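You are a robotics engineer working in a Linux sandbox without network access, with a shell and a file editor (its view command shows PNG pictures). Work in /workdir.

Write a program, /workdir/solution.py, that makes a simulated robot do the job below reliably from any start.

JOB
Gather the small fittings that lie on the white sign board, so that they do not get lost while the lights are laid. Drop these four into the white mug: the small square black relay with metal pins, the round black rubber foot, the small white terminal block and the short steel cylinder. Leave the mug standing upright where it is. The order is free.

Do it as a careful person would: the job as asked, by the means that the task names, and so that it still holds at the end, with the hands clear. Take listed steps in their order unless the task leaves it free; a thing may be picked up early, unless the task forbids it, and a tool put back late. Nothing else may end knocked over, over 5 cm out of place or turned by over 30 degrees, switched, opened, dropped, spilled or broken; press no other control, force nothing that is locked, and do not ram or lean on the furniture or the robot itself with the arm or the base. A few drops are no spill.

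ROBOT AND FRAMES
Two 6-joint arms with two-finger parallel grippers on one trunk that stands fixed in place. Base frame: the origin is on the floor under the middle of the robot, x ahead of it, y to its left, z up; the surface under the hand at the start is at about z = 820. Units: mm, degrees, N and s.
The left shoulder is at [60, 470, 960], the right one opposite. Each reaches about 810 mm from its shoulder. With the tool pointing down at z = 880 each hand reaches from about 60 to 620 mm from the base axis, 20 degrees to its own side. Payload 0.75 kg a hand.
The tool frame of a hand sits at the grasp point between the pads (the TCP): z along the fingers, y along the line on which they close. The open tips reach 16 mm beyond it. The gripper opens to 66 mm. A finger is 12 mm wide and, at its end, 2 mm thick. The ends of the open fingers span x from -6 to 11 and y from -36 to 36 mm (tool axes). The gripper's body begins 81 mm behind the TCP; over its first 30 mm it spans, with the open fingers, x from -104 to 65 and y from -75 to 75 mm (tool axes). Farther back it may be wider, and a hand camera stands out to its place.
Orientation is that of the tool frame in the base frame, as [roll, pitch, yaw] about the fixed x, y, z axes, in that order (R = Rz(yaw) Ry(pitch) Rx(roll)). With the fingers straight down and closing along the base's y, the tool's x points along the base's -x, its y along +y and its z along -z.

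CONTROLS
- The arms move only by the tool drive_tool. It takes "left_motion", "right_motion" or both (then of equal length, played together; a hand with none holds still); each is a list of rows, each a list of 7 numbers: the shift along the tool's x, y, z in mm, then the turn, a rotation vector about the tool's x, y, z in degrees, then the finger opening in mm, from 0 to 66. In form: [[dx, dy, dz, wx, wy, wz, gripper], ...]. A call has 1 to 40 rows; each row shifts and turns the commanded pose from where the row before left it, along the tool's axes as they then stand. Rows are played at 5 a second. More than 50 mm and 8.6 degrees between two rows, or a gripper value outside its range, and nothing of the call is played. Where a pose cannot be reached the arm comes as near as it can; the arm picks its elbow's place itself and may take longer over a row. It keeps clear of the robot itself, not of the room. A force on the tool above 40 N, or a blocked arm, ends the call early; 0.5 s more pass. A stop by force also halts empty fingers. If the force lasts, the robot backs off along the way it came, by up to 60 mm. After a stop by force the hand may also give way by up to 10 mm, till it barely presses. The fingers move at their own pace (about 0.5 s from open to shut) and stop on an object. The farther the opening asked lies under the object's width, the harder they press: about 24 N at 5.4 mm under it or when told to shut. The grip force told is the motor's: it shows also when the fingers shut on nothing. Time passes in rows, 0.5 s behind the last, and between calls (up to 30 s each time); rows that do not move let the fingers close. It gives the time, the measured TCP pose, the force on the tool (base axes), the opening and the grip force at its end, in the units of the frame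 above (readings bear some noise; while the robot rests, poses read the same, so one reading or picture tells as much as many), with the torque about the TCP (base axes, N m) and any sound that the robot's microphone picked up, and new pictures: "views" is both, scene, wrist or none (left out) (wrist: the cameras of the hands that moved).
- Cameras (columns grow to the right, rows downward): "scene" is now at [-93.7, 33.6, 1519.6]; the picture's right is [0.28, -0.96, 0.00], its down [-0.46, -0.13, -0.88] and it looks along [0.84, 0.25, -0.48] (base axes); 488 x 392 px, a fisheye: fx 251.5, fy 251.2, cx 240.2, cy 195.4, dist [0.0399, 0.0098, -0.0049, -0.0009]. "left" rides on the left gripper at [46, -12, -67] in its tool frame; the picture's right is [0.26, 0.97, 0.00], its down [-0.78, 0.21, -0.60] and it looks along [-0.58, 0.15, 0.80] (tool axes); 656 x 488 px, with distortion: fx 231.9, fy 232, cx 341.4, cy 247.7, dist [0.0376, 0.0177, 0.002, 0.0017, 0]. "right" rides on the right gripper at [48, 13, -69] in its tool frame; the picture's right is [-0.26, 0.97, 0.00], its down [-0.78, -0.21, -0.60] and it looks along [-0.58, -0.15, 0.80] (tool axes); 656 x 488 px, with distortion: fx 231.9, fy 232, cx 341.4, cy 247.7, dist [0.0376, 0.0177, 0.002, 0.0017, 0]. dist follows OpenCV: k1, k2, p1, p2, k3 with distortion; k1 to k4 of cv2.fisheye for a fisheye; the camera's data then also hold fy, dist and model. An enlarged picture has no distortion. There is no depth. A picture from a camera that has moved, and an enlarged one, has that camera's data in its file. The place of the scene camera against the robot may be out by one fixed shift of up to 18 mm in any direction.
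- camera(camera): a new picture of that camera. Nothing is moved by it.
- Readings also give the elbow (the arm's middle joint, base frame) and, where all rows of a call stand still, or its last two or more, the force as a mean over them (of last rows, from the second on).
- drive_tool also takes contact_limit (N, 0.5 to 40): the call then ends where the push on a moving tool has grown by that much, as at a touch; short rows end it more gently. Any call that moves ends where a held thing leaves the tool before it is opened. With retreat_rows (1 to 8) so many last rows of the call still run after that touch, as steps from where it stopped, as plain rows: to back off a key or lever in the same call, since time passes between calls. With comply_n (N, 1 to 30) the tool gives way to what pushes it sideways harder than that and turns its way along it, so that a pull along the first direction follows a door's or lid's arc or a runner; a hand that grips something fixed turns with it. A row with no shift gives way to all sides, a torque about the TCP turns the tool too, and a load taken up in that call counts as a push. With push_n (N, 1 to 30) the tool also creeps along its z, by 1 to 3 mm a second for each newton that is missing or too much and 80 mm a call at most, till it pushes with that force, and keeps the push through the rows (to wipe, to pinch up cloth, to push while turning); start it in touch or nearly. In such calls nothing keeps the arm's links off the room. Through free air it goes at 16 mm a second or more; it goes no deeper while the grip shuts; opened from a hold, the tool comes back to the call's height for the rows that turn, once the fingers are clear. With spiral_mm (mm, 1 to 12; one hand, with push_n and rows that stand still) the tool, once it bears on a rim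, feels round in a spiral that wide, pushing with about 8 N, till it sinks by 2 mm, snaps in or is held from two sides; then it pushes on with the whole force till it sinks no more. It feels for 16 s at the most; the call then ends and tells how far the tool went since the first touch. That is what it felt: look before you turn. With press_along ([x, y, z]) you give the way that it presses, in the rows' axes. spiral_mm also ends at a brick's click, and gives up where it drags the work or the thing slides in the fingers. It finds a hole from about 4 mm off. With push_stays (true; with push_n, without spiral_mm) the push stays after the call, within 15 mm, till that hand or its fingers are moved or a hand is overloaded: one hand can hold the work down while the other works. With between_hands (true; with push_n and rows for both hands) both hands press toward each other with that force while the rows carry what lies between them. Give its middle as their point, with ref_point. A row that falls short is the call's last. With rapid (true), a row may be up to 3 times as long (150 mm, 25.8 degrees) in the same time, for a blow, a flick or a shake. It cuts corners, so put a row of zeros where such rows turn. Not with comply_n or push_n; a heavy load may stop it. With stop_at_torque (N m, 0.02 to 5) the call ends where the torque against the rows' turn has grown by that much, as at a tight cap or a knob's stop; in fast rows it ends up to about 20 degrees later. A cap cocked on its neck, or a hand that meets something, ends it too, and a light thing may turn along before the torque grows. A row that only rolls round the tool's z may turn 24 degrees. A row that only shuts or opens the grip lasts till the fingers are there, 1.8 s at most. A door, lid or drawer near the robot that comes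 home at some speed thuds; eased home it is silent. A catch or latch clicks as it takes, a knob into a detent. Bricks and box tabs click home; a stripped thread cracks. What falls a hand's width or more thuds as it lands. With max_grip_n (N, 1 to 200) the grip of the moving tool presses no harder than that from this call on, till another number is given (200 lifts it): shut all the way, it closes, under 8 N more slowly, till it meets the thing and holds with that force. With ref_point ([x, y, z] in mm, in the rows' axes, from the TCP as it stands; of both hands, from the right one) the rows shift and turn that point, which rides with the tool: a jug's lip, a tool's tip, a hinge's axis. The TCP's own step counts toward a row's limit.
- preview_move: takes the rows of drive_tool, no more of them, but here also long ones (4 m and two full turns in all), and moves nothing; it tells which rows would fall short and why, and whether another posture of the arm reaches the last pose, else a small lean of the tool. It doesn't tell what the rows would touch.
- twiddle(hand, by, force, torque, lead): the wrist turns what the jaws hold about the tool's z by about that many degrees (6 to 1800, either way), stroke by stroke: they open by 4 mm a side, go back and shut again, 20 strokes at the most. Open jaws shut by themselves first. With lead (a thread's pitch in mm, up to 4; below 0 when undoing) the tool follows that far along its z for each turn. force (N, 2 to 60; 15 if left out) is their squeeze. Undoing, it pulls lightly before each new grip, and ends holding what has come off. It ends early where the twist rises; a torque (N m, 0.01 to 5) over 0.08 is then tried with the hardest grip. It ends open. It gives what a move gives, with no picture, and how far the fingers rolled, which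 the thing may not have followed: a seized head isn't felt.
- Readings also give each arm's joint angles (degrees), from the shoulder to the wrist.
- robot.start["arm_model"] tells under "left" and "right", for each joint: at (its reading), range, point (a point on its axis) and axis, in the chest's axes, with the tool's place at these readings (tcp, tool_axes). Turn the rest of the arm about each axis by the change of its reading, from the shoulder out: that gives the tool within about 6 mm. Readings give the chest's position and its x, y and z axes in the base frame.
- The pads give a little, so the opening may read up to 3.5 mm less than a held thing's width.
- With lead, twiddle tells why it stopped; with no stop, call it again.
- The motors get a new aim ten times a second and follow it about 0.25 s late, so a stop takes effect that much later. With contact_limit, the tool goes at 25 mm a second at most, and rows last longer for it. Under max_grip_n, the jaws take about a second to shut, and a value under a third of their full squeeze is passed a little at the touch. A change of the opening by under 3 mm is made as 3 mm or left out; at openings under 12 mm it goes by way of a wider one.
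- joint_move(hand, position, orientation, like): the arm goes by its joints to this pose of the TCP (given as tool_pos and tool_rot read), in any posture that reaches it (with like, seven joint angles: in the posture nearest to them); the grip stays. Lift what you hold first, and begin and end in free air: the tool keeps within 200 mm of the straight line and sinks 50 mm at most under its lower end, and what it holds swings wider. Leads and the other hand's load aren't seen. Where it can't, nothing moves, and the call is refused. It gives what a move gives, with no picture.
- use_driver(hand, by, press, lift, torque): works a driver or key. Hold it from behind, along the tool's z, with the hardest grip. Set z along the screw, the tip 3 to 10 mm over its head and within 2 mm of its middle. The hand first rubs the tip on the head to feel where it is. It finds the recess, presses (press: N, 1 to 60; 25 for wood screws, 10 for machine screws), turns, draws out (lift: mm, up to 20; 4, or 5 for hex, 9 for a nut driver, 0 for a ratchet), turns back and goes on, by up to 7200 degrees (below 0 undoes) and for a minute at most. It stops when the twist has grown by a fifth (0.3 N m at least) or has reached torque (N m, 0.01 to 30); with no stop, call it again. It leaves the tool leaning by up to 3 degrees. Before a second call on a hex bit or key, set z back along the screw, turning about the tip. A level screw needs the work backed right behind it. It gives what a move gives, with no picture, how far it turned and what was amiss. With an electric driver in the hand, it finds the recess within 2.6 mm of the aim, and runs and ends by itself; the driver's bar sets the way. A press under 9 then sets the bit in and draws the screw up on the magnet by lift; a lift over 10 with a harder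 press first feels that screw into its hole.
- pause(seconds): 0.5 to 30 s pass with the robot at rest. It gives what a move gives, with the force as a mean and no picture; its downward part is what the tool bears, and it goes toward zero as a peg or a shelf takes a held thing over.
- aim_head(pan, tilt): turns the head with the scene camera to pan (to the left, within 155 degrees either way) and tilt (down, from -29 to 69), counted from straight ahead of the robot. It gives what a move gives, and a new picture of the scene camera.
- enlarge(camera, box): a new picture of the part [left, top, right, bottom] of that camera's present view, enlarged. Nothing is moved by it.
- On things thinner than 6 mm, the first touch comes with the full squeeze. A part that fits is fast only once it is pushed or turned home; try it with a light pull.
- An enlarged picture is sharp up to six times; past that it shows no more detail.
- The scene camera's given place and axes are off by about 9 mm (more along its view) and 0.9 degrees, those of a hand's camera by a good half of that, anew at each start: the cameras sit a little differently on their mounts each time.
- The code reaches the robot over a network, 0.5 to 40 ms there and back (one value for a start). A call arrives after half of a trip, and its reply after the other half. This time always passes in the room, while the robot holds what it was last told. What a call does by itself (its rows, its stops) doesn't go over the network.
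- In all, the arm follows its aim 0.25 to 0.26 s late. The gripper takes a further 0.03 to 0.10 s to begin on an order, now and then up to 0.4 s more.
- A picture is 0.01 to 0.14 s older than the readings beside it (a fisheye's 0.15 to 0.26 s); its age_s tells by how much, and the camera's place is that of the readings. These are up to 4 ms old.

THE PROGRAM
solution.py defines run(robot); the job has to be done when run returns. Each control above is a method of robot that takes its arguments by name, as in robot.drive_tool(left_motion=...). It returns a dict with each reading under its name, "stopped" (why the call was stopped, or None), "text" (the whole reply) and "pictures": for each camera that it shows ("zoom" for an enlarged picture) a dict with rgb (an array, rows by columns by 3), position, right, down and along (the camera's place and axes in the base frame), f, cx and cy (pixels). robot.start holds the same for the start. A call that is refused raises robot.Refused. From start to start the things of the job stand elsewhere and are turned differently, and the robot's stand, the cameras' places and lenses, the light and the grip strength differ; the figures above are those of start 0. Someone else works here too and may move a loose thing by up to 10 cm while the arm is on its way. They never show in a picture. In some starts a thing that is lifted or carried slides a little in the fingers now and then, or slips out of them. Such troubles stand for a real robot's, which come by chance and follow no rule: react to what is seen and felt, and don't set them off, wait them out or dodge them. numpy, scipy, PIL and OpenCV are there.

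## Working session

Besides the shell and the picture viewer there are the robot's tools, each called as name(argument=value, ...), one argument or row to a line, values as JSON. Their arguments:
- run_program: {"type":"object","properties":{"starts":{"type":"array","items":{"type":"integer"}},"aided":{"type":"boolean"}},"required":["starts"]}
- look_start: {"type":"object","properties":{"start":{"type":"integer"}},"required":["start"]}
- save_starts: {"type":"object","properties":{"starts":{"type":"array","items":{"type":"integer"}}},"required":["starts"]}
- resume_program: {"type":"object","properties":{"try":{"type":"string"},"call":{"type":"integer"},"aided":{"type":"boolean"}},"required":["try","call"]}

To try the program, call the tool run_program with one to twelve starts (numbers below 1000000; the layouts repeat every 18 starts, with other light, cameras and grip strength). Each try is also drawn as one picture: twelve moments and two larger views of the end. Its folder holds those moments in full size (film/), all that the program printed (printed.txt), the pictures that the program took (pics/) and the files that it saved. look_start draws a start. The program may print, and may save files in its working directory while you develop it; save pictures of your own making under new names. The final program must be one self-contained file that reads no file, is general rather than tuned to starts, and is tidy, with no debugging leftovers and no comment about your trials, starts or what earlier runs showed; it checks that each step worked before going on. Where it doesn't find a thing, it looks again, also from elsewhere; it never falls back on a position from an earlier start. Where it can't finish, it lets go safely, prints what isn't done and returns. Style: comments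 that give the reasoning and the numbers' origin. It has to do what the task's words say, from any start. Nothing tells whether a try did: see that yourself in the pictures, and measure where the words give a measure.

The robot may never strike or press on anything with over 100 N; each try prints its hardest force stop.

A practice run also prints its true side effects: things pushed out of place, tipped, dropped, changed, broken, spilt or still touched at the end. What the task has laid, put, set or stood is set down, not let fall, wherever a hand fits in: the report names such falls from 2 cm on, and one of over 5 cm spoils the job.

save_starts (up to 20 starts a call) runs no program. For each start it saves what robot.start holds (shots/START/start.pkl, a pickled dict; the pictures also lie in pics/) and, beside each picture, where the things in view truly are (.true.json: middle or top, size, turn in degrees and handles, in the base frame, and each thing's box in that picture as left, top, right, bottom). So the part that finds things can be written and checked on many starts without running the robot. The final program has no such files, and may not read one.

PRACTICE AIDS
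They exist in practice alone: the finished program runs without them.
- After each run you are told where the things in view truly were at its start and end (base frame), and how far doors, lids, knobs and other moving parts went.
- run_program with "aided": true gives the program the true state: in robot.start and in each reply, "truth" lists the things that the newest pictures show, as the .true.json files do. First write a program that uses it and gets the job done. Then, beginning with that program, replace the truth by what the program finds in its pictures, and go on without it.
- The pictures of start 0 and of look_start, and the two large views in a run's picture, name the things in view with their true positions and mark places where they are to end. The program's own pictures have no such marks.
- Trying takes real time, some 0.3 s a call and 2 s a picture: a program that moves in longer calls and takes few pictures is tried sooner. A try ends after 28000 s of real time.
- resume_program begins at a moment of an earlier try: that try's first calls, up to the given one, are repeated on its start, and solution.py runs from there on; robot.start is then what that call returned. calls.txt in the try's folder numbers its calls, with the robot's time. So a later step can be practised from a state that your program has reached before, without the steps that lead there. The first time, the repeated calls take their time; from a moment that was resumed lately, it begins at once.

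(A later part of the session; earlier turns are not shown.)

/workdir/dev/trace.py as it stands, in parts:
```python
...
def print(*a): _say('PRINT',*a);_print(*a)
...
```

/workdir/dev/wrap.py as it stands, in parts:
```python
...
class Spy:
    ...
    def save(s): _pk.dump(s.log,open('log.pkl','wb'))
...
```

View /workdir/runs/014_start215/film.png

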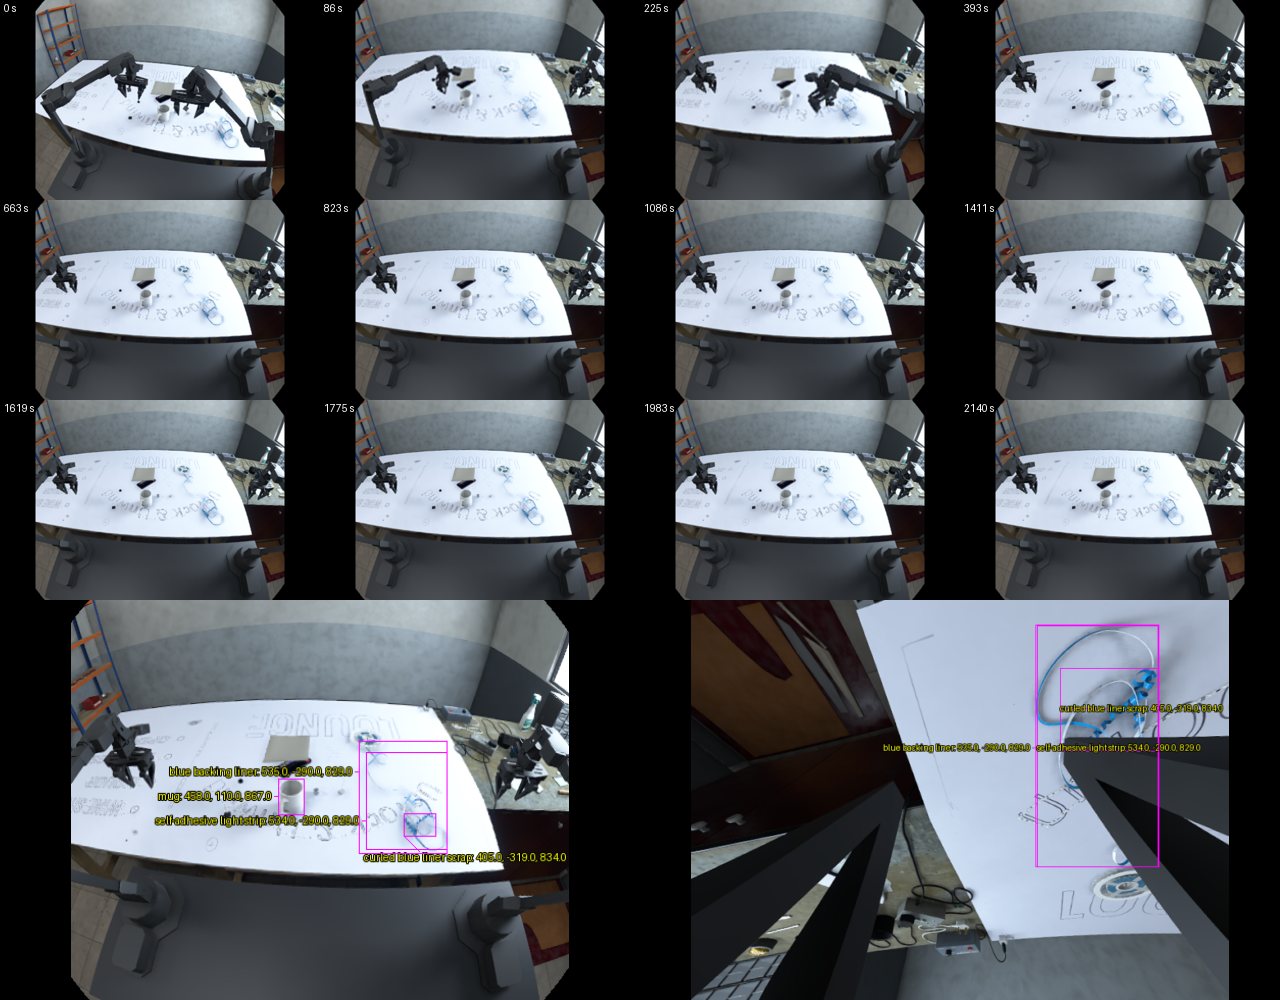

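```bash
cd /workdir && cat src/a_base.py src/c_cal.py
```

```text
"""Gather four small fittings from the sign board and drop them into the mug.

The head camera maps the board from enlarged pictures.  Both arms are then
calibrated against that map, because their readings are degrees off.  Each
fitting is looked at again from close by, picked with a grasp that keeps the
hand clear of the mug, and let go inside the mug's mouth.  A fitting that only
the arm far from the mug can reach is first set down where the other arm can
take it.  Lengths are in mm and angles in degrees, in the base frame.
"""
from contextlib import suppress
from dataclasses import dataclass, replace
from functools import cache

import cv2
import numpy as np
from scipy.ndimage import map_coordinates
from scipy.optimize import least_squares
from scipy.spatial.transform import Rotation

BOARD_Z = 820.0
UP = np.array([0.0, 0.0, 1.0])

# The mug, as measured: 78 across, 95 high, a 4 mm wall, and a handle 13 wide
# that ends 77 from the axis.
MUG_RADIUS, MUG_WALL, RIM_Z = 39.0, 4.0, BOARD_Z + 95.0
HANDLE_REACH, HANDLE_HALF_WIDTH = 77.0, 6.5

# A finger's pad in the tool frame.  Its end lies 16 beyond the TCP and, as the
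# hand cameras show it, runs from x = -3.7 to 6.3; its two long edges spread by
# 0.18 and 0.30 mm, and the finger thickens by 0.33 mm, for each mm farther back.
TIP_Z, TIP_X, PAD_SPREAD, FINGER_TAPER = 16.0, (-3.7, 6.3), (-0.18, 0.30), 0.33
WIDE_OPEN = 66.0


class Setback(Exception):
    """A step did not go as planned; the job goes on after a fresh look."""


# ---------------------------------------------------------------- geometry

def turn(vector):
    """The matrix of a rotation vector."""
    return cv2.Rodrigues(np.radians(np.asarray(vector, float)))[0]


def heading(angle):
    """The level unit vector at this angle from the base's x."""
    return np.array([np.cos(np.radians(angle)), np.sin(np.radians(angle)), 0.0])


def bearing(vector):
    return np.degrees(np.arctan2(vector[1], vector[0]))


def wrap(angle, period=360.0):
    return (angle + period / 2) % period - period / 2


def angle_between(u, v):
    return np.degrees(np.arccos(np.clip(u @ v / np.sqrt((u @ u) * (v @ v)), -1, 1)))


def angle_about(axis, u, v):
    """The turn about a unit axis that brings u nearest to v."""
    return np.degrees(np.arctan2(np.linalg.det([axis, u, v]), u @ v - (axis @ u) * (axis @ v)))


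def tool_axes(pose):
    """The tool's axes at a pose [x, y, z, yaw, lean].

    The fingers close along a level line.  They point down, leaning by `lean`
    toward the heading `yaw`; the hand camera is on the side away from it.
    """
    return turn(UP * pose[3]) @ turn([0, -pose[4], 0]) @ np.diag([-1.0, 1.0, -1.0])


def raised(pose, z):
    return np.array([pose[0], pose[1], z, pose[3], pose[4]])


@dataclass
class Patch:
    """A rectangle of the board as a picture: rows run along x, columns along y."""
    low: np.ndarray
    high: np.ndarray
    step: float

    @classmethod
    def around(cls, xy, half, step):
        return cls(np.asarray(xy[:2]) - half, np.asarray(xy[:2]) + half, step)

    @property
    def shape(self):
        return tuple(np.round((self.high - self.low) / self.step).astype(int))

    @property
    def middle(self):
        return (self.low + self.high) / 2

    def points(self, z=BOARD_Z):
        return np.insert(self.place(np.moveaxis(np.indices(self.shape), 0, -1)), 2, z, axis=2)

    def place(self, cell):
        return self.low + np.asarray(cell) * self.step

    def cell(self, points):
        return (np.asarray(points)[..., :2] - self.low) / self.step


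# What the arms reach of the board in front of the robot, with a margin.
WORK_AREA = Patch(np.array([220.0, -420.0]), np.array([830.0, 480.0]), 1.0)


@dataclass
class View:
    """A picture with its camera's place and axes (columns: right, down, along)."""
    picture: dict
    position: np.ndarray
    axes: np.ndarray

    @classmethod
    def as_read(cls, picture):
        axes = np.column_stack([picture[k] for k in ("right", "down", "along")])
        return cls(picture, np.array(picture["position"], float), axes)

    def corrected(self, error):
        """This view with its camera turned by error[:3] and shifted by error[3:]."""
        return View(self.picture, self.position + error[3:], turn(error[:3]) @ self.axes)

    def rays(self, points):
        """Lines of sight to points, as (right, down) per unit of depth."""
        local = (points - self.position) @ self.axes
        return local[..., :2] / np.maximum(local[..., 2:], 1e-3)

    def meet(self, rays, z=BOARD_Z):
        """Where lines of sight meet the level plane at z."""
        way = rays @ self.axes[:, :2].T + self.axes[:, 2]
        return self.position + way * (z - self.position[2]) / way[..., 2:]

    def pixels(self, points):
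        """Columns and rows of points in the picture, by OpenCV's lens models."""
        p = self.picture
        u, v = np.moveaxis(np.clip(self.rays(points), -3, 3), -1, 0)
        r2 = u * u + v * v + 1e-12
        if p.get("model") == "fisheye":
            t = np.arctan(np.sqrt(r2))
            scale = t * np.polyval(np.r_[p["dist"][::-1], 1], t * t) / np.sqrt(r2)
            u, v = u * scale, v * scale
        elif "dist" in p:
            k1, k2, p1, p2, k3 = p["dist"]
            scale = np.polyval([k3, k2, k1, 1], r2)
            u, v = (u * scale + 2 * p1 * u * v + p2 * (r2 + 2 * u * u),
                    v * scale + 2 * p2 * u * v + p1 * (r2 + 2 * v * v))
        return np.stack([p["f"] * u + p["cx"], p.get("fy", p["f"]) * v + p["cy"]], -1)

    def sample(self, points):
        """The colours at a 2-D array of points, and which of these are in the picture."""
        rgb = self.picture["rgb"]
        at = self.pixels(points).astype(np.float32)
        inside = ((at > 1) & (at < np.array(rgb.shape[1::-1]) - 2)).all(-1)
        return cv2.remap(rgb, at, None, cv2.INTER_CUBIC, borderMode=cv2.BORDER_REPLICATE), inside

    def box_round(self, points):
        """The box of this picture that `enlarge` needs to show these points."""
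        size = np.array(self.picture["rgb"].shape[1::-1])
        at = self.pixels(points).reshape(-1, 2)
        # Enlarging by more than six times adds no detail, so a box is never smaller.
        half = np.clip((at.max(0) - at.min(0)) / 2, size / 12, size / 2)
        middle = np.clip((at.max(0) + at.min(0)) / 2, half, size - half)
        return [int(round(v)) for v in np.r_[middle - half, middle + half]]


def box_corners(xy, half, top=BOARD_Z):
    """The corners of a square box that stands on the board."""
    return np.array([[xy[0] + a, xy[1] + b, z] for a in (-half, half) for b in (-half, half)
                     for z in (BOARD_Z, top)])


def grey(rgb):
    return cv2.cvtColor(rgb, cv2.COLOR_RGB2GRAY)


def blur(image, sigma):
    return cv2.GaussianBlur(image, (0, 0), sigma)


def disc(diameter):
    size = int(round(diameter)) | 1
    return cv2.getStructuringElement(cv2.MORPH_ELLIPSE, (size, size))


def signed_distance(mask):
    """Pixels from the border of a mask of zeros and ones; negative within it."""
    return (cv2.distanceTransform(1 - mask, cv2.DIST_L2, 5)
            - cv2.distanceTransform(mask, cv2.DIST_L2, 5) + mask - 0.5)


# ------------------------------------------------------------- calibration

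def find_camera_mount(arm):
    """Place the hand camera by the dark, open fingertips that it sees against the board.

    The camera may sit 15 mm from where it is said to.  The ends and the far
    edges of the two pads are true outlines from any such place, so the shift
    that lays them on the outline in the picture is the mount's error.
    """
    back = np.linspace(1, 16, 8)
    edge = np.r_[[(x, TIP_Z) for x in np.linspace(TIP_X[0] + 1, TIP_X[1] - 1, 8)],
                 np.c_[TIP_X[0] + PAD_SPREAD[0] * back, TIP_Z - back]]
    outline = np.array([(x, side * arm.width / 2, z) for side in (-1, 1) for x, z in edge])
    position, axes = arm.true_pose()
    view = arm.look_at(position + np.r_[outline * [1, 1.4, 1], outline + [22, 0, 0]] @ axes.T)
    shade = cv2.medianBlur(grey(view.picture["rgb"]), 5)
    dark = cv2.threshold(shade, 0, 1, cv2.THRESH_BINARY_INV + cv2.THRESH_OTSU)[1]
    outside = signed_distance(cv2.morphologyEx(dark, cv2.MORPH_OPEN, disc(7)))  # lettering is thinner
    in_tool = View(view.picture, *arm.told_mount)

    def gaps(shift):
        at = in_tool.pixels(outline - shift[..., None, :])
        return map_coordinates(outside, [at[..., 1], at[..., 0]], order=1, cval=50)

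    grid = np.stack(np.meshgrid(*[np.arange(-18, 18.1, 1.5)] * 3), -1).reshape(-1, 3)
    first = grid[np.minimum(np.abs(gaps(grid)), 15).mean(-1).argmin()]
    fit = least_squares(gaps, first, loss="soft_l1", f_scale=2)
    if np.abs(fit.fun).mean() > 4:      # px; about 0.7 mm at the tips
        return None
    return arm.told_mount[0] + fit.x, arm.told_mount[1]


def markings(rgb):
    """Fine detail of a top view, free of exposure and of soft shadows."""
    level = np.log(grey(rgb).astype(np.float32) + 8)
    return blur(level, 1) - blur(level, 5)


def match_markings(board_map, rgb, usable, search):
    """Pair lettering in a hand's top view with the same in the head's map, within `search` mm.

    Returns board points: where the map has each mark, and where the top view has it.
    """
    # Fingers and other dark things are not part of the flat board.
    usable &= cv2.medianBlur(grey(rgb), 11) > 0.6 * np.percentile(grey(rgb)[usable], 75)
    half, pairs, detail = 20, [], markings(rgb)
    usable = cv2.erode(usable.astype(np.uint8), np.ones((2 * half + 1,) * 2), borderValue=0)
    for row, col in np.argwhere(usable[::half, ::half]) * half:
        mark = detail[row - half:row + half + 1, col - half:col + half + 1]
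        if mark.std() < 0.02:           # plain board
            continue
        top, left = max(0, row - half - search), max(0, col - half - search)
        fit = cv2.matchTemplate(board_map[top:row + half + search + 1, left:col + half + search + 1],
                                mark, cv2.TM_CCOEFF_NORMED)
        i, j = np.unravel_index(fit.argmax(), fit.shape)
        if fit[i, j] > 0.6 and 0 < i < fit.shape[0] - 1 and 0 < j < fit.shape[1] - 1:
            # The top of a parabola through three values is finer than a pixel.
            fine = [(a - c) / (2 * (a - 2 * b + c) - 1e-9)
                    for a, b, c in (fit[i - 1:i + 2, j], fit[i, j - 1:j + 2])]
            pairs.append([np.add(fine, [top + i + half, left + j + half]), [row, col]])
    places = WORK_AREA.place(np.reshape(pairs, (-1, 2, 2)))
    return np.insert(places, 2, BOARD_Z, axis=2).transpose(1, 0, 2)


class Calibration:
    """Finds the arms' joint offsets and the cameras' errors from the board's lettering.

    The board is flat at a known height, so a mark that the head and a hand both
    see ties their lines of sight together.  The unknowns are held near zero by
    their usual sizes: about a degree and 12 mm for the head, under a degree
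    for the arm's first joints, three for its wrist, half a degree for a mount.
    """

    USUAL = np.r_[[0.9] * 3, [12] * 3, ([1, 0.6, 0.6, 3, 3, 3] + [0.5] * 3) * 2]

    def __init__(self, head, arms, survey):
        self.head, self.arms = head, arms
        self.map_view = survey[0]
        self.board_map = markings(top_view(survey, WORK_AREA)[0])
        self.mounts = {arm: arm.told_mount for arm in arms}
        self.values = np.zeros(len(self.USUAL))
        self.pairs = []

    def _apply(self, values):
        self.head.error = values[:6]
        tips = np.array([0, 0, TIP_Z])
        for arm, own in zip(self.arms, values[6:].reshape(2, 9)):
            # The mount turns about the fingertips, which stay where the camera saw them.
            place, axes = self.mounts[arm]
            arm.offsets = own[:6]
            arm.mount = (tips + turn(own[6:]) @ (place - tips), turn(own[6:]) @ axes)

    def _on_board(self, points):
        """Where points of the map, which was drawn with the head as read, truly lie."""
        return self.head.view(self.map_view.picture).meet(self.map_view.rays(points))

    def _misfits(self, values):
        """In pixels of the hand cameras."""
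        self._apply(values)
        head = self.head.view(self.map_view.picture)
        return [(arm.view(picture, angles).rays(head.meet(head_rays)) - hand_rays) * picture["f"]
                for arm, picture, angles, head_rays, hand_rays in self.pairs]

    def _solve(self, scales):
        for scale in scales:
            def weighed(values):
                misfit = np.concatenate(self._misfits(values)).ravel()
                # Cauchy's loss: marks on raised things and wrong pairs count for little.
                return np.r_[np.sign(misfit) * np.sqrt(np.log1p((misfit / scale) ** 2)),
                             values / self.USUAL]
            self.values = least_squares(weighed, self.values, x_scale=self.USUAL, max_nfev=12).x

    def add(self, arm, picture):
        """Take a picture of a hand camera into the fit; tells whether it was of use."""
        before, known, angles = self.values, self.pairs, arm.angles_of(picture)
        # A first picture may be 70 mm off: 6 degrees over 400 mm, and the head's error.
        first = all(pair[0] is not arm for pair in known)
        for search, scales in ((70, (20, 6)), (20, (3,)), (5, (1,)))[0 if first else 1:]:
            self._apply(self.values)
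            view = arm.view(picture, angles)
            rgb, usable = view.sample(self._on_board(WORK_AREA.points()))
            in_map, in_view = match_markings(self.board_map, rgb, usable, search)
            self.pairs = known + [(arm, picture, angles, self.map_view.rays(in_map),
                                   view.rays(self._on_board(in_view)))]
            self._solve(scales)
        agreeing = np.linalg.norm(self._misfits(self.values)[-1], axis=1) < 1.5
        if agreeing.sum() < max(12, len(agreeing) / 2):
            self.values, self.pairs = before, known
            self._apply(before)
            return False
        return True

    def run(self, arm):
        """Look at the board from poses that turn every joint.  Returns the pictures."""
        mount, pictures, used = None, [], 0
        side = np.sign(arm.shoulder[1])
        arm.opening = WIDE_OPEN
        # x, y toward the arm's own side, z, yaw from outward, lean; the last two are spares.
        for x, y, z, yaw, lean in ((300, 260, 1050, 0, 0), (330, 60, 990, 35, 8), (430, 60, 990, 0, 28),
                                   (450, 220, 985, -55, 5), (330, 150, 985, -10, -8),
                                   (350, 330, 1020, -40, 0), (280, 100, 1020, 20, 0)):
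            if used >= 5 and mount:
                break
            with suppress(Setback):     # a pose short of the one meant serves as well
                arm.move(np.array([x, y * side, z, arm.outward((x, y * side)) + yaw * side, lean]))
            mount = mount or find_camera_mount(arm)
            self.mounts[arm] = mount or arm.told_mount
            pictures.append(arm.look().picture)
            used += self.add(arm, pictures[-1])
        if used < 2 or not mount:
            raise Setback(f"the {arm.side} arm could not be calibrated against the board")
        return pictures
```

```bash
cd /workdir && cat src/f_job.py; sed -n 40,200p runs/014_start215/calls.txt | tr '\n' ';' | cut -c1-4000
```

```text
# --------------------------------------------------------------------- job

class Job:
    """Looks, picks and drops in turn.  After any setback it looks afresh and goes on."""

    ROUNDS = 40         # four fittings take 8 to 16 rounds when all goes well
    HOVER = 45.0        # over the grasp: the tips clear every fitting, and the camera is close
    EMPTY = 5.0         # fingers that close further than this hold nothing

    def __init__(self, robot):
        self.robot = robot
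        self.arms = [Arm(robot, side) for side in ("left", "right")]
        self.head = None
        self.scene = Scene()
        self.stale = True       # whether the board has to be looked over again
        self.hand_views = []    # views that have not yet been searched for the mug's handle
        self.faint = {}         # by name, sightings too weak to act on while there are others
        self.doubts = []        # sightings that a close look did not bear out
        self.held = None        # the grasp and the part, while a hand holds one
        self.gathered = set()

    # ---- looking

    def calibrate(self):
        self.park()
        head = Head(self.robot)
        calibration, pictures = Calibration(head, self.arms, head.survey()), []
        for arm in self.arms:
            pictures += [(arm, picture) for picture in calibration.run(arm)]
            arm.park()
        self.head, self.hand_views = head, [arm.view(picture) for arm, picture in pictures]

    def park(self, but=None):
        for arm in self.arms:
            if arm is not but:
                arm.park()

    def missing(self):
        return [name for name in KINDS if name not in self.gathered and name not in self.scene.parts]

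    def note(self, sightings):
        """Keep the most trustworthy sighting of each fitting."""
        for part in sightings:
            part.margin -= 0.1 * sum(np.linalg.norm(doubt.xy - part.xy) < 15
                                     for doubt in self.doubts if doubt.name == part.name)
            known = self.scene.parts if part.margin > 0 else self.faint
            to_beat = known[part.name].margin if part.name in known else -KINDS[part.name].leeway
            if part.margin > to_beat:
                known[part.name] = part

    def look_over_board(self):
        """Find the mug and the fittings with the head, and what it can't see with the hands."""
        scene = self.scene
        self.park()
        views = self.head.survey()
        xy = find_lip(views, WORK_AREA.middle, (WORK_AREA.high - WORK_AREA.middle).max())
        if xy is None:
            raise Setback("the mug is not in sight")
        if scene.mug is None or np.linalg.norm(xy - scene.mug.xy) > 10:
            scene.mug = Mug(xy)
        if not scene.mug.votes.any():
            scene.mug.study_handle(views)
        while self.hand_views:
            scene.mug.study_handle([self.hand_views.pop()])
        scene.parts, self.faint = {}, {}
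        self.note(find_parts(views, WORK_AREA, scene.mug))
        scene.clearance = map_clearance(views, scene.mug, scene.parts.values())
        if self.held:
            return
        # The mug hides about 150 mm of the board behind it from the head.
        away = heading(bearing(xy - views[0].position[:2]))[:2]
        self.search([(arm, xy + away * behind) for behind in (70, 140, 0) for arm in self.arms])
        if not scene.parts:
            self.search([(arm, np.array([x, y * np.sign(arm.shoulder[1])]))
                         for arm in self.arms for x in (350, 550) for y in (70, 260)])
        if not scene.parts:
            scene.parts = {name: self.faint[name] for name in self.missing() if name in self.faint}
        self.stale = False

    def search(self, places):
        """Look down on places with a hand, as long as a fitting or the mug's handle is not found."""
        mug = self.scene.mug
        for arm, xy in places:
            wanted = self.missing()
            if not wanted and len(mug.handle_yaws) <= 6:    # the handle is known to 30 degrees
                return
            self.park(but=arm)
            arm.opening = WIDE_OPEN
            # From 30 short of a place, the camera sees it between the open fingers and before them.
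            yaw = arm.outward(xy)
            arm.move(np.r_[xy - 30 * heading(yaw)[:2], arm.TRAVEL_Z + 20, yaw, 5])
            view = arm.look_at(box_corners(xy, 130))
            mug.study_handle([view])
            sightings = find_parts([view], Patch.around(xy, 130, 1.0), mug)
            self.note(part for part in sightings if part.name in wanted)

    def check_mug(self, arm):
        """Look for the mug again, since someone may have moved it.  Tells whether it was seen."""
        mug, position = self.scene.mug, arm.true_pose()[0]
        # From close by the hand's camera is the more exact; else the head, unless the arm is in its way.
        close = np.linalg.norm(position[:2] - mug.xy) < 100
        cameras = ["hand", "head"] if close else ["head", "hand"]
        if position[2] < RIM_Z:
            cameras.remove("hand")      # too low to see the lip
        for camera in cameras:
            view = arm.look() if camera == "hand" else self.head.look_at(box_corners(mug.xy, 140, RIM_Z))
            xy = find_lip([view], mug.xy, 115)      # things get moved by 100 at most
            if xy is None:
                continue
            if np.linalg.norm(xy - mug.xy) > 15:    # the cameras agree to about 7
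                self.scene.mug = Mug(xy)
                raise Setback("the mug is not where it stood")
            if close and camera == "hand":
                mug.sightings[arm] = xy
            return True
        return False

    def look_closely(self, arm, part):
        """The part as the hand over it sees it."""
        view = arm.look_at(box_corners(part.xy, 40, BOARD_Z + part.shape.height))
        edges = EdgeMap([view], Patch.around(part.xy, 55, 0.5), MID_Z)
        seen = fit_part(edges, part.name, part.xy, 16)
        # The outline depends on the place when seen from so near, so it is fitted once more there.
        seen = seen and fit_part(edges, part.name, seen.xy, 4)
        # A clear first sighting makes up for a faint second; an empty place gives -0.2 or less.
        if seen is None or seen.margin + min(part.margin, 0.12) < 0:
            self.doubts.append(part)
            raise Setback(f"the {part.name} is not where it was seen")
        return seen

    # ---- handling

    def choose(self):
        """The easiest grasp of any fitting, with that fitting; None if there is none."""
        scene, options = self.scene, []
        drops = {arm: scene.plan_drop(arm, 20, 15) for arm in self.arms}
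        easiest = min((drop.cost for drop in drops.values() if drop), default=np.inf)
        for arm, drop in drops.items():
            for part in scene.parts.values():
                grasp = scene.plan_grasp(arm, part)
                if grasp and np.isfinite(easiest):
                    # A hand-over weighs as much as an awkward grasp.
                    options.append((grasp.cost + (drop.cost if drop else easiest + 8), grasp, part))
        return min(options, key=lambda option: option[0])[1:] if options else None

    def go_over(self, arm, pose):
        self.park(but=arm)
        arm.move(raised(pose, arm.TRAVEL_Z))

    def pick(self, grasp, part):
        """Hover over a part, aim anew by what the hand sees, and lift it."""
        arm, scene = grasp.arm, self.scene
        scene.failed.append(grasp)      # until it has worked
        arm.opening = grasp.opening
        self.go_over(arm, grasp.pose)
        self.check_mug(arm)
        arm.move(raised(grasp.pose, grasp.pose[2] + self.HOVER), step=15.0)
        arm.settle(4)
        self.check_mug(arm)
        part = scene.parts[part.name] = self.look_closely(arm, part)
        scene.failed.pop()
        better = scene.plan_grasp(arm, part, near=grasp.pose)
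        scene.failed.append(better or grasp)
        if better is None:      # the next round plans afresh, with the part as now seen
            return
        arm.opening = better.opening
        arm.move(raised(better.pose, better.pose[2] + self.HOVER), step=15.0)
        arm.settle(2.5)
        arm.touch_down(better.pose, tolerance=5.5)
        arm.grip(0)
        # The opening reads up to 3.5 under a held width; a grip across a corner reads too much.
        if not max(self.EMPTY, part.shape.size.min() - 4.5) < arm.width < part.shape.size.max() + 2.5:
            raise Setback(f"the fingers closed to {arm.width:.0f} mm, not on the {part.name}")
        self.held = replace(better, pose=np.r_[arm.true_pose()[0], better.pose[3:]]), part
        del scene.parts[part.name]
        self.gathered.discard(part.name)
        arm.rise()
        self.check_hold()
        scene.failed.pop()

    def check_hold(self):
        grasp, part = self.held
        if grasp.arm.width < self.EMPTY:
            raise Setback(f"the {part.name} is no longer between the fingers")

    def deliver(self):
        """Drop the held part into the mug, or set it down for the arm that can."""
        grasp, part = self.held
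        arm, scene = grasp.arm, self.scene
        plan = scene.plan_drop(arm, arm.width, grasp.pose[4])
        if plan:
            self.go_over(arm, plan.pose)
            self.check_hold()
            if not self.check_mug(arm):
                self.look_over_board()      # with the arm out of the head's way
            plan = scene.plan_drop(arm, arm.width, grasp.pose[4])
        if plan:
            self.drop(plan)
        else:
            taker, = (other for other in self.arms if other is not arm)
            self.set_down(scene.plan_hand_over(grasp, part, taker) or grasp)

    def drop(self, plan):
        """Lower the held part into the mug's mouth and let it go."""
        arm, part = plan.arm, self.held[1]
        self.go_over(arm, plan.pose)
        arm.move(raised(plan.pose, RIM_Z + 32), step=12.0)      # the tips 16 over the rim
        arm.settle(2.5)
        arm.move(plan.pose, step=8.0)
        arm.settle(7)
        self.check_hold()
        position, axes = arm.true_pose()
        tips = position + TIP_Z * axes[:, 2]
        # With the tips 17 from the axis, the largest fitting (15 to a corner) still clears the wall.
        if np.linalg.norm(tips[:2] - self.scene.mug.place_for(arm)) > 17 or tips[2] > RIM_Z + 8:
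            raise Setback("the hand did not get into the mug's mouth")
        arm.grip(plan.opening)
        arm.grip(0)     # fingers that now meet show that the part has fallen
        if arm.width >= self.EMPTY:
            raise Setback(f"the {part.name} is still between the fingers")
        self.held = None
        self.gathered.add(part.name)
        arm.rise()

    def set_down(self, plan):
        """Put the held part on the board, and remember it there."""
        grasp, part = self.held
        arm = plan.arm
        self.go_over(arm, plan.pose)
        self.check_mug(arm)
        arm.move(raised(plan.pose, plan.pose[2] + 30), step=15.0)
        arm.settle(4)
        arm.touch_down(raised(plan.pose, plan.pose[2] - 1), tolerance=9)
        self.check_hold()
        turned = plan.pose[3] - grasp.pose[3]
        xy = arm.true_pose()[0][:2] + turn(UP * turned)[:2, :2] @ (part.xy - grasp.pose[:2])
        arm.grip(plan.opening)
        self.held = None
        self.scene.parts[part.name] = replace(part, xy=xy, yaw=part.yaw + turned)
        arm.rise()

    def recover(self):
        """Bring up a hand that a round left low, with what is safe to lift."""
        for arm in self.arms:
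            # Tips that are under 16 mm up may have caught something that is stuck down.
            if arm.opening == 0 and arm.true_pose()[0][2] < BOARD_Z + 32:
                arm.grip(min(arm.width + 14, WIDE_OPEN))
            if self.held and self.held[0].arm is arm and (arm.opening > 0 or arm.width < self.EMPTY):
                self.held = None
            arm.rise()

    def step(self):
        """Do the next thing.  Tells whether there may be more to do."""
        self.recover()
        if self.head is None:
            self.calibrate()
        if self.held:
            self.deliver()
            return True
        choice = None if self.stale else self.choose()
        if choice is None:
            self.look_over_board()
            choice = self.choose()
        if choice:
            self.pick(*choice)
        return choice is not None

    def finish(self):
        """Leave nothing in the hands, and the hands clear."""
        self.recover()
        if self.held:
            self.set_down(self.held[0])
        self.park()

    def attempt(self, action):
        """What the action returns, or True after a setback."""
        try:
            return action()
        except (Setback, self.robot.Refused) as setback:
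            print(f"Setback: {setback}")
            self.stale = True
            return True

    def report(self):
        for name in KINDS:
            if name in self.scene.parts:
                print(f"Not done: the {name} was last seen on the board.")
            elif name in self.gathered:
                print(f"The {name} is in the mug.")
            else:
                print(f"Not known to be done: the {name} is not in sight, nor was it let go in the mug.")


def run(robot):
    job = Job(robot)
    for _ in range(job.ROUNDS):
        if not job.attempt(job.step):
            break
    for _ in range(3):      # a stop on the way to the parking places is no reason to give up
        if not job.attempt(job.finish):
            break
    job.report()
40 52.8 s drive_tool;41 52.9 s enlarge;42 52.9 s camera;43 55.7 s drive_tool;44 55.8 s enlarge;45 55.9 s camera;46 60.4 s drive_tool;47 60.4 s enlarge;48 60.5 s camera;49 65.1 s drive_tool;50 65.2 s enlarge;51 65.3 s camera;52 70.8 s drive_tool;53 71.8 s aim_head;54 71.9 s enlarge;55 71.9 s enlarge;56 72.0 s enlarge;57 72.0 s enlarge;58 72.0 s enlarge;59 72.1 s enlarge;60 72.1 s enlarge;61 72.1 s enlarge;62 72.2 s enlarge;63 72.2 s enlarge;64 72.2 s enlarge;65 72.3 s enlarge;66 76.2 s drive_tool;67 76.2 s enlarge;68 76.3 s camera;69 80.3 s drive_tool;70 80.4 s camera;71 82.9 s drive_tool;72 82.9 s camera;73 85.7 s drive_tool;74 85.7 s camera;75 88.2 s drive_tool;76 88.2 s camera;77 93.1 s drive_tool;78 95.8 s drive_tool;79 95.9 s enlarge;80 96.0 s camera;81 100.6 s drive_tool;82 100.6 s enlarge;83 100.8 s camera;84 103.6 s drive_tool;85 103.6 s enlarge;86 103.8 s camera;87 107.2 s drive_tool;88 107.2 s enlarge;89 107.4 s camera;90 110.6 s drive_tool;91 110.6 s enlarge;92 110.8 s camera;93 115.1 s drive_tool;94 115.2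 s enlarge;95 115.3 s camera;96 119.7 s drive_tool;97 119.7 s enlarge;98 119.9 s camera;99 125.4 s drive_tool;100 126.4 s aim_head;101 126.4 s enlarge;102 126.5 s enlarge;103 126.5 s enlarge;104 126.6 s enlarge;105 126.6 s enlarge;106 126.7 s enlarge;107 126.7 s enlarge;108 126.7 s enlarge;109 126.8 s enlarge;110 126.8 s enlarge;111 126.8 s enlarge;112 126.9 s enlarge;113 130.6 s drive_tool;114 130.6 s enlarge;115 130.7 s camera;116 134.8 s drive_tool;117 134.8 s camera;118 137.4 s drive_tool;119 137.4 s camera;120 140.4 s drive_tool;121 140.4 s camera;122 142.9 s drive_tool;123 143.0 s camera;124 147.8 s drive_tool;125 150.4 s drive_tool;126 150.4 s enlarge;127 150.5 s camera;128 154.9 s drive_tool;129 154.9 s enlarge;130 155.1 s camera;131 157.9 s drive_tool;132 157.9 s enlarge;133 158.1 s camera;134 161.2 s drive_tool;135 161.2 s enlarge;136 161.4 s camera;137 164.3 s drive_tool;138 164.3 s enlarge;139 164.5 s camera;140 168.5 s drive_tool;141 168.5 s enlarge;142 168.6 s camera;143 172.9 s drive_tool;144 172.9 s enlarge;145 173.1 s camera;146 178.6 s drive_tool;147 179.6 s aim_head;148 179.7 s enlarge;149 179.7 s enlarge;150 179.7 s enlarge;151 179.8 s enlarge;152 179.8 s enlarge;153 179.8 s enlarge;154 179.9 s enlarge;155 179.9 s enlarge;156 179.9 s enlarge;157 180.0 s enlarge;158 180.0 s enlarge;159 180.1 s enlarge;160 183.3 s drive_tool;161 183.4 s enlarge;162 183.5 s camera;163 187.5 s drive_tool;164 187.6 s camera;165 190.2 s drive_tool;166 190.2 s camera;167 193.1 s drive_tool;168 193.1 s camera;169 195.7 s drive_tool;170 195.8 s camera;171 200.5 s drive_tool;172 203.3 s drive_tool;173 203.3 s enlarge;174 203.4 s camera;175 207.8 s drive_tool;176 207.8 s enlarge;177 207.9 s camera;178 210.4 s drive_tool;179 210.4 s enlarge;180 210.6 s camera;181 213.9 s drive_tool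;182 213.9 s enlarge;183 214.1 s camera;184 216.9 s drive_tool;185 216.9 s enlarge;186 217.0 s camera;187 221.3 s drive_tool;188 221.3 s enlarge;189 221.4 s camera;190 225.4 s drive_tool;191 225.4 s enlarge;192 225.6 s camera;193 231.2 s drive_tool;194 232.2 s aim_head;195 232.2 s enlarge;196 232.3 s enlarge;197 232.3 s enlarge;198 232.3 s enlarge;199 232.4 s enlarge;200 232.4 s enlarge;
```

```bash
cd /workdir && cat src/b_arm.py | sed -n 1,150p; ls runs/014_start215/pics | sed -n 34,80p | grep png | tr '\n' ' '; python3 - <<'E'
from PIL import Image
import glob
d='runs/014_start215/pics/'
fs=sorted(glob.glob(d+'0[2-5][0-9]_zoom.png'))[:8]+[d+'000_right.png']
print(fs)
ims=[Image.open(f).convert('RGB') for f in fs]
print([i.size for i in ims])
W,H=500,372
m=Image.new('RGB',(W*3,H*3))
for k,i in enumerate(ims):
    i.thumbnail((W,H)); m.paste(i,((k%3)*W,(k//3)*H))
m.save('/tmp/m215.png')
E
```

```text
# -------------------------------------------------------------------- arms

class Arm:
    """One arm: kinematics, calibration and precise motion despite joint friction."""

    JOINTS = [0, 1, 3, 4, 5, 6]     # the third of the seven readings is no joint
    # At this height the whole hand passes 40 mm or more over the mug's rim.
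    TRAVEL_Z = RIM_Z + 60.0

    def __init__(self, robot, side):
        self.robot, self.side = robot, side
        start, model = robot.start, robot.start["arm_model"][side]
        chest, frame = np.array(start["chest position"]), np.array(start["chest axes"])
        self.at = np.array(model["at"])[self.JOINTS]
        self.limits = np.array(model["range"])[self.JOINTS]
        self.pivots = np.array(model["point"])[self.JOINTS] @ frame + chest
        self.spins = np.array(model["axis"])[self.JOINTS] @ frame
        self.spins /= np.linalg.norm(self.spins, axis=1, keepdims=True)
        self.tcp = np.array(model["tcp"]) @ frame + chest
        self.axes = Rotation.from_matrix((np.array(model["tool_axes"]) @ frame).T).as_matrix()
        self.shoulder = self.pivots[1]
        self.hand_length = np.linalg.norm(self.tcp - self.pivots[4])
        # Parked beside its shoulder, the arm hides nothing of the work area from the head.
        self.park_pose = np.array([330.0, self.shoulder[1] * 1.08, 1060.0, 0.0, 0.0])

        self.offsets = np.zeros(6)      # true joint angles less the readings
        position, axes = self._read(start)
        self.lens = View.as_read(start["pictures"][side])
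        self.told_mount = (axes.T @ (self.lens.position - position), axes.T @ self.lens.axes)
        self.mount = self.told_mount    # the camera's place and axes in the tool frame

        # How far the command must lead each joint that turns forward (+1) or
        # back (-1).  These first values are typical; every move refines them.
        self.lead = {1: np.array([0.15, 0.0, 0.2, 0.15, 0.5, 0.3]),
                     -1: np.array([-0.15, -2.2, -1.3, -0.15, -0.4, -0.3])}
        self.sense = np.ones(6)
        self.command = None             # commanded joint angles, None while unknown
        self.goal = None
        self.opening = WIDE_OPEN

    def forward(self, angles):
        """The TCP and the tool's axes at these joint angles."""
        position, axes = self.tcp, self.axes
        for pivot, spin, by in zip(self.pivots[::-1], self.spins[::-1], (angles - self.at)[::-1]):
            rotation = turn(spin * by)
            position, axes = pivot + rotation @ (position - pivot), rotation @ axes
        return position, axes

    def inverse(self, position, axes):
        """The joint angles, elbow up and wrist bent down, that give a tool pose."""
        spins, elbow, wrist0 = self.spins, self.pivots[2], self.pivots[4]
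        wrist = position + axes @ self.axes.T @ (wrist0 - self.tcp) - self.shoulder
        upper, fore = elbow - self.shoulder, wrist0 - elbow
        a, b = np.linalg.norm(upper), np.linalg.norm(fore)
        bend = np.degrees(np.arccos(np.clip((wrist @ wrist - a * a - b * b) / (2 * a * b), -1, 1)))
        by = np.zeros(6)
        by[0] = angle_about(spins[0], wrist0 - self.shoulder, wrist)
        by[2] = bend - angle_between(upper, fore)
        by[1] = angle_about(spins[1], upper + turn(spins[2] * by[2]) @ fore,
                            turn(-spins[0] * by[0]) @ wrist)
        rest = (turn(spins[0] * by[0]) @ turn(spins[1] * by[1]) @ turn(spins[2] * by[2])).T \
            @ axes @ self.axes.T
        fingers = self.axes[:, 2]
        by[4] = angle_between(fore, rest @ fingers) - angle_between(fore, fingers)
        by[3] = angle_about(spins[3], turn(spins[4] * by[4]) @ fingers, rest @ fingers)
        rest = (turn(spins[3] * by[3]) @ turn(spins[4] * by[4])).T @ rest
        by[5] = angle_about(spins[5], self.axes[:, 0], rest @ self.axes[:, 0])
        return wrap(self.at + by)

    def outward(self, xy):
        """The heading from the shoulder to a place."""
        return bearing(np.asarray(xy[:2]) - self.shoulder[:2])

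    def wrist(self, pose):
        return pose[:3] - self.hand_length * tool_axes(pose)[:, 2]

    def stretch(self, pose):
        return np.linalg.norm(self.wrist(pose) - self.shoulder)

    def max_stretch(self, pose):
        """From shoulder to wrist the straight arm measures 606.

        Close to that, the joints' friction reads as some 40 N on the tool and stops
        a quick move.  So the arm stretches far only for the slow moves lower down.
        """
        return np.interp(pose[2], [RIM_Z + 20, self.TRAVEL_Z], [592.0, 572.0])

    def within_reach(self, pose):
        """The pose, drawn level toward the shoulder as far as the arm's length asks."""
        out = self.wrist(pose) - self.shoulder
        level = np.hypot(out[0], out[1])
        excess = max(0.0, level - np.sqrt(self.max_stretch(pose) ** 2 - out[2] ** 2))
        return pose - np.r_[out[:2] / level * excess, 0, 0, 0]

    def is_comfortable(self, pose):
        """Whether the joints hold a pose well inside their ranges, the wrist not straight."""
        angles = self.inverse(pose[:3], tool_axes(pose))
        return bool(angles[4] > 20 and abs(angles[3]) < 80 and (angles > self.limits[:, 0] + 4).all()
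                    and (angles < self.limits[:, 1] - 4).all())

    def true_pose(self):
        return self.forward(self.angles + self.offsets)

    def angles_of(self, picture):
        """The joint readings at which a picture of the hand camera was taken."""
        told = View.as_read(picture)
        axes = told.axes @ self.told_mount[1].T
        return self.inverse(told.position - axes @ self.told_mount[0], axes)

    def view(self, picture, angles=None):
        """A picture of the hand camera with the camera's true place."""
        angles = self.angles_of(picture) if angles is None else angles
        position, axes = self.forward(angles + self.offsets)
        return View(picture, position + axes @ self.mount[0], axes @ self.mount[1])

    def look(self):
        return self.view(self.robot.camera(camera=self.side)["pictures"][self.side])

    def look_at(self, points):
        """An enlarged view of these points."""
        box = self.view(self.lens.picture, self.angles).box_round(points)
        return self.view(self.robot.enlarge(camera=self.side, box=box)["pictures"]["zoom"])

    def _read(self, reply):
        position = np.array(reply[self.side + "_tool_pos"])
        axes = Rotation.from_euler("xyz", reply[self.side + "_tool_rot"], degrees=True).as_matrix()
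        self.angles = self.inverse(position, axes)      # finer than the rounded joint readings
        self.width = reply[self.side + "_width"]
        return position, axes

    def _assume_command(self):
        """Take the present pose for the commanded one, which is right to a few mm."""
        self.sense = np.array([1, -1, -1, 1, 1, 1])     # the shoulder and elbow bear the arm
        self.command = self.angles + self._leads() / 2
        position, axes = self.true_pose()
        outward = self.outward(position)
        yaw = outward + wrap(bearing(axes[:, 1]) - 90 - outward)
        self.goal = np.r_[position, yaw, np.degrees(np.arcsin(axes[:, 2] @ heading(yaw)))]

    def _synchronise(self):
        """Make the commanded pose known exactly: rows are relative to it, and a stop changes it."""
        self._assume_command()
        command, self.command = self.command, None
        position, axes = self.forward(command)
        self._read(self.robot.joint_move(
            hand=self.side, position=position.tolist(), like=np.insert(command, 2, 0).tolist(),
            orientation=Rotation.from_matrix(axes).as_euler("xyz", degrees=True).tolist()))
        self.command = command

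    def _leads(self):
021_zoom.png 022_left.png 025_left.png 027_left.png 030_left.png 032_left.png 036_zoom.png 037_right.png 040_zoom.png 041_right.png 043_zoom.png 044_right.png 047_zoom.png 048_right.png 050_zoom.png 051_right.png 054_zoom.png 055_right.png 057_zoom.png 058_right.png 061_scene.png 062_zoom.png 063_zoom.png 064_zoom.png ['runs/014_start215/pics/021_zoom.png', 'runs/014_start215/pics/036_zoom.png', 'runs/014_start215/pics/040_zoom.png', 'runs/014_start215/pics/043_zoom.png', 'runs/014_start215/pics/047_zoom.png', 'runs/014_start215/pics/050_zoom.png', 'runs/014_start215/pics/054_zoom.png', 'runs/014_start215/pics/057_zoom.png', 'runs/014_start215/pics/000_right.png']
[(656, 489), (656, 489), (656, 489), (656, 489), (656, 489), (656, 489), (656, 489), (656, 489), (656, 488)]
```

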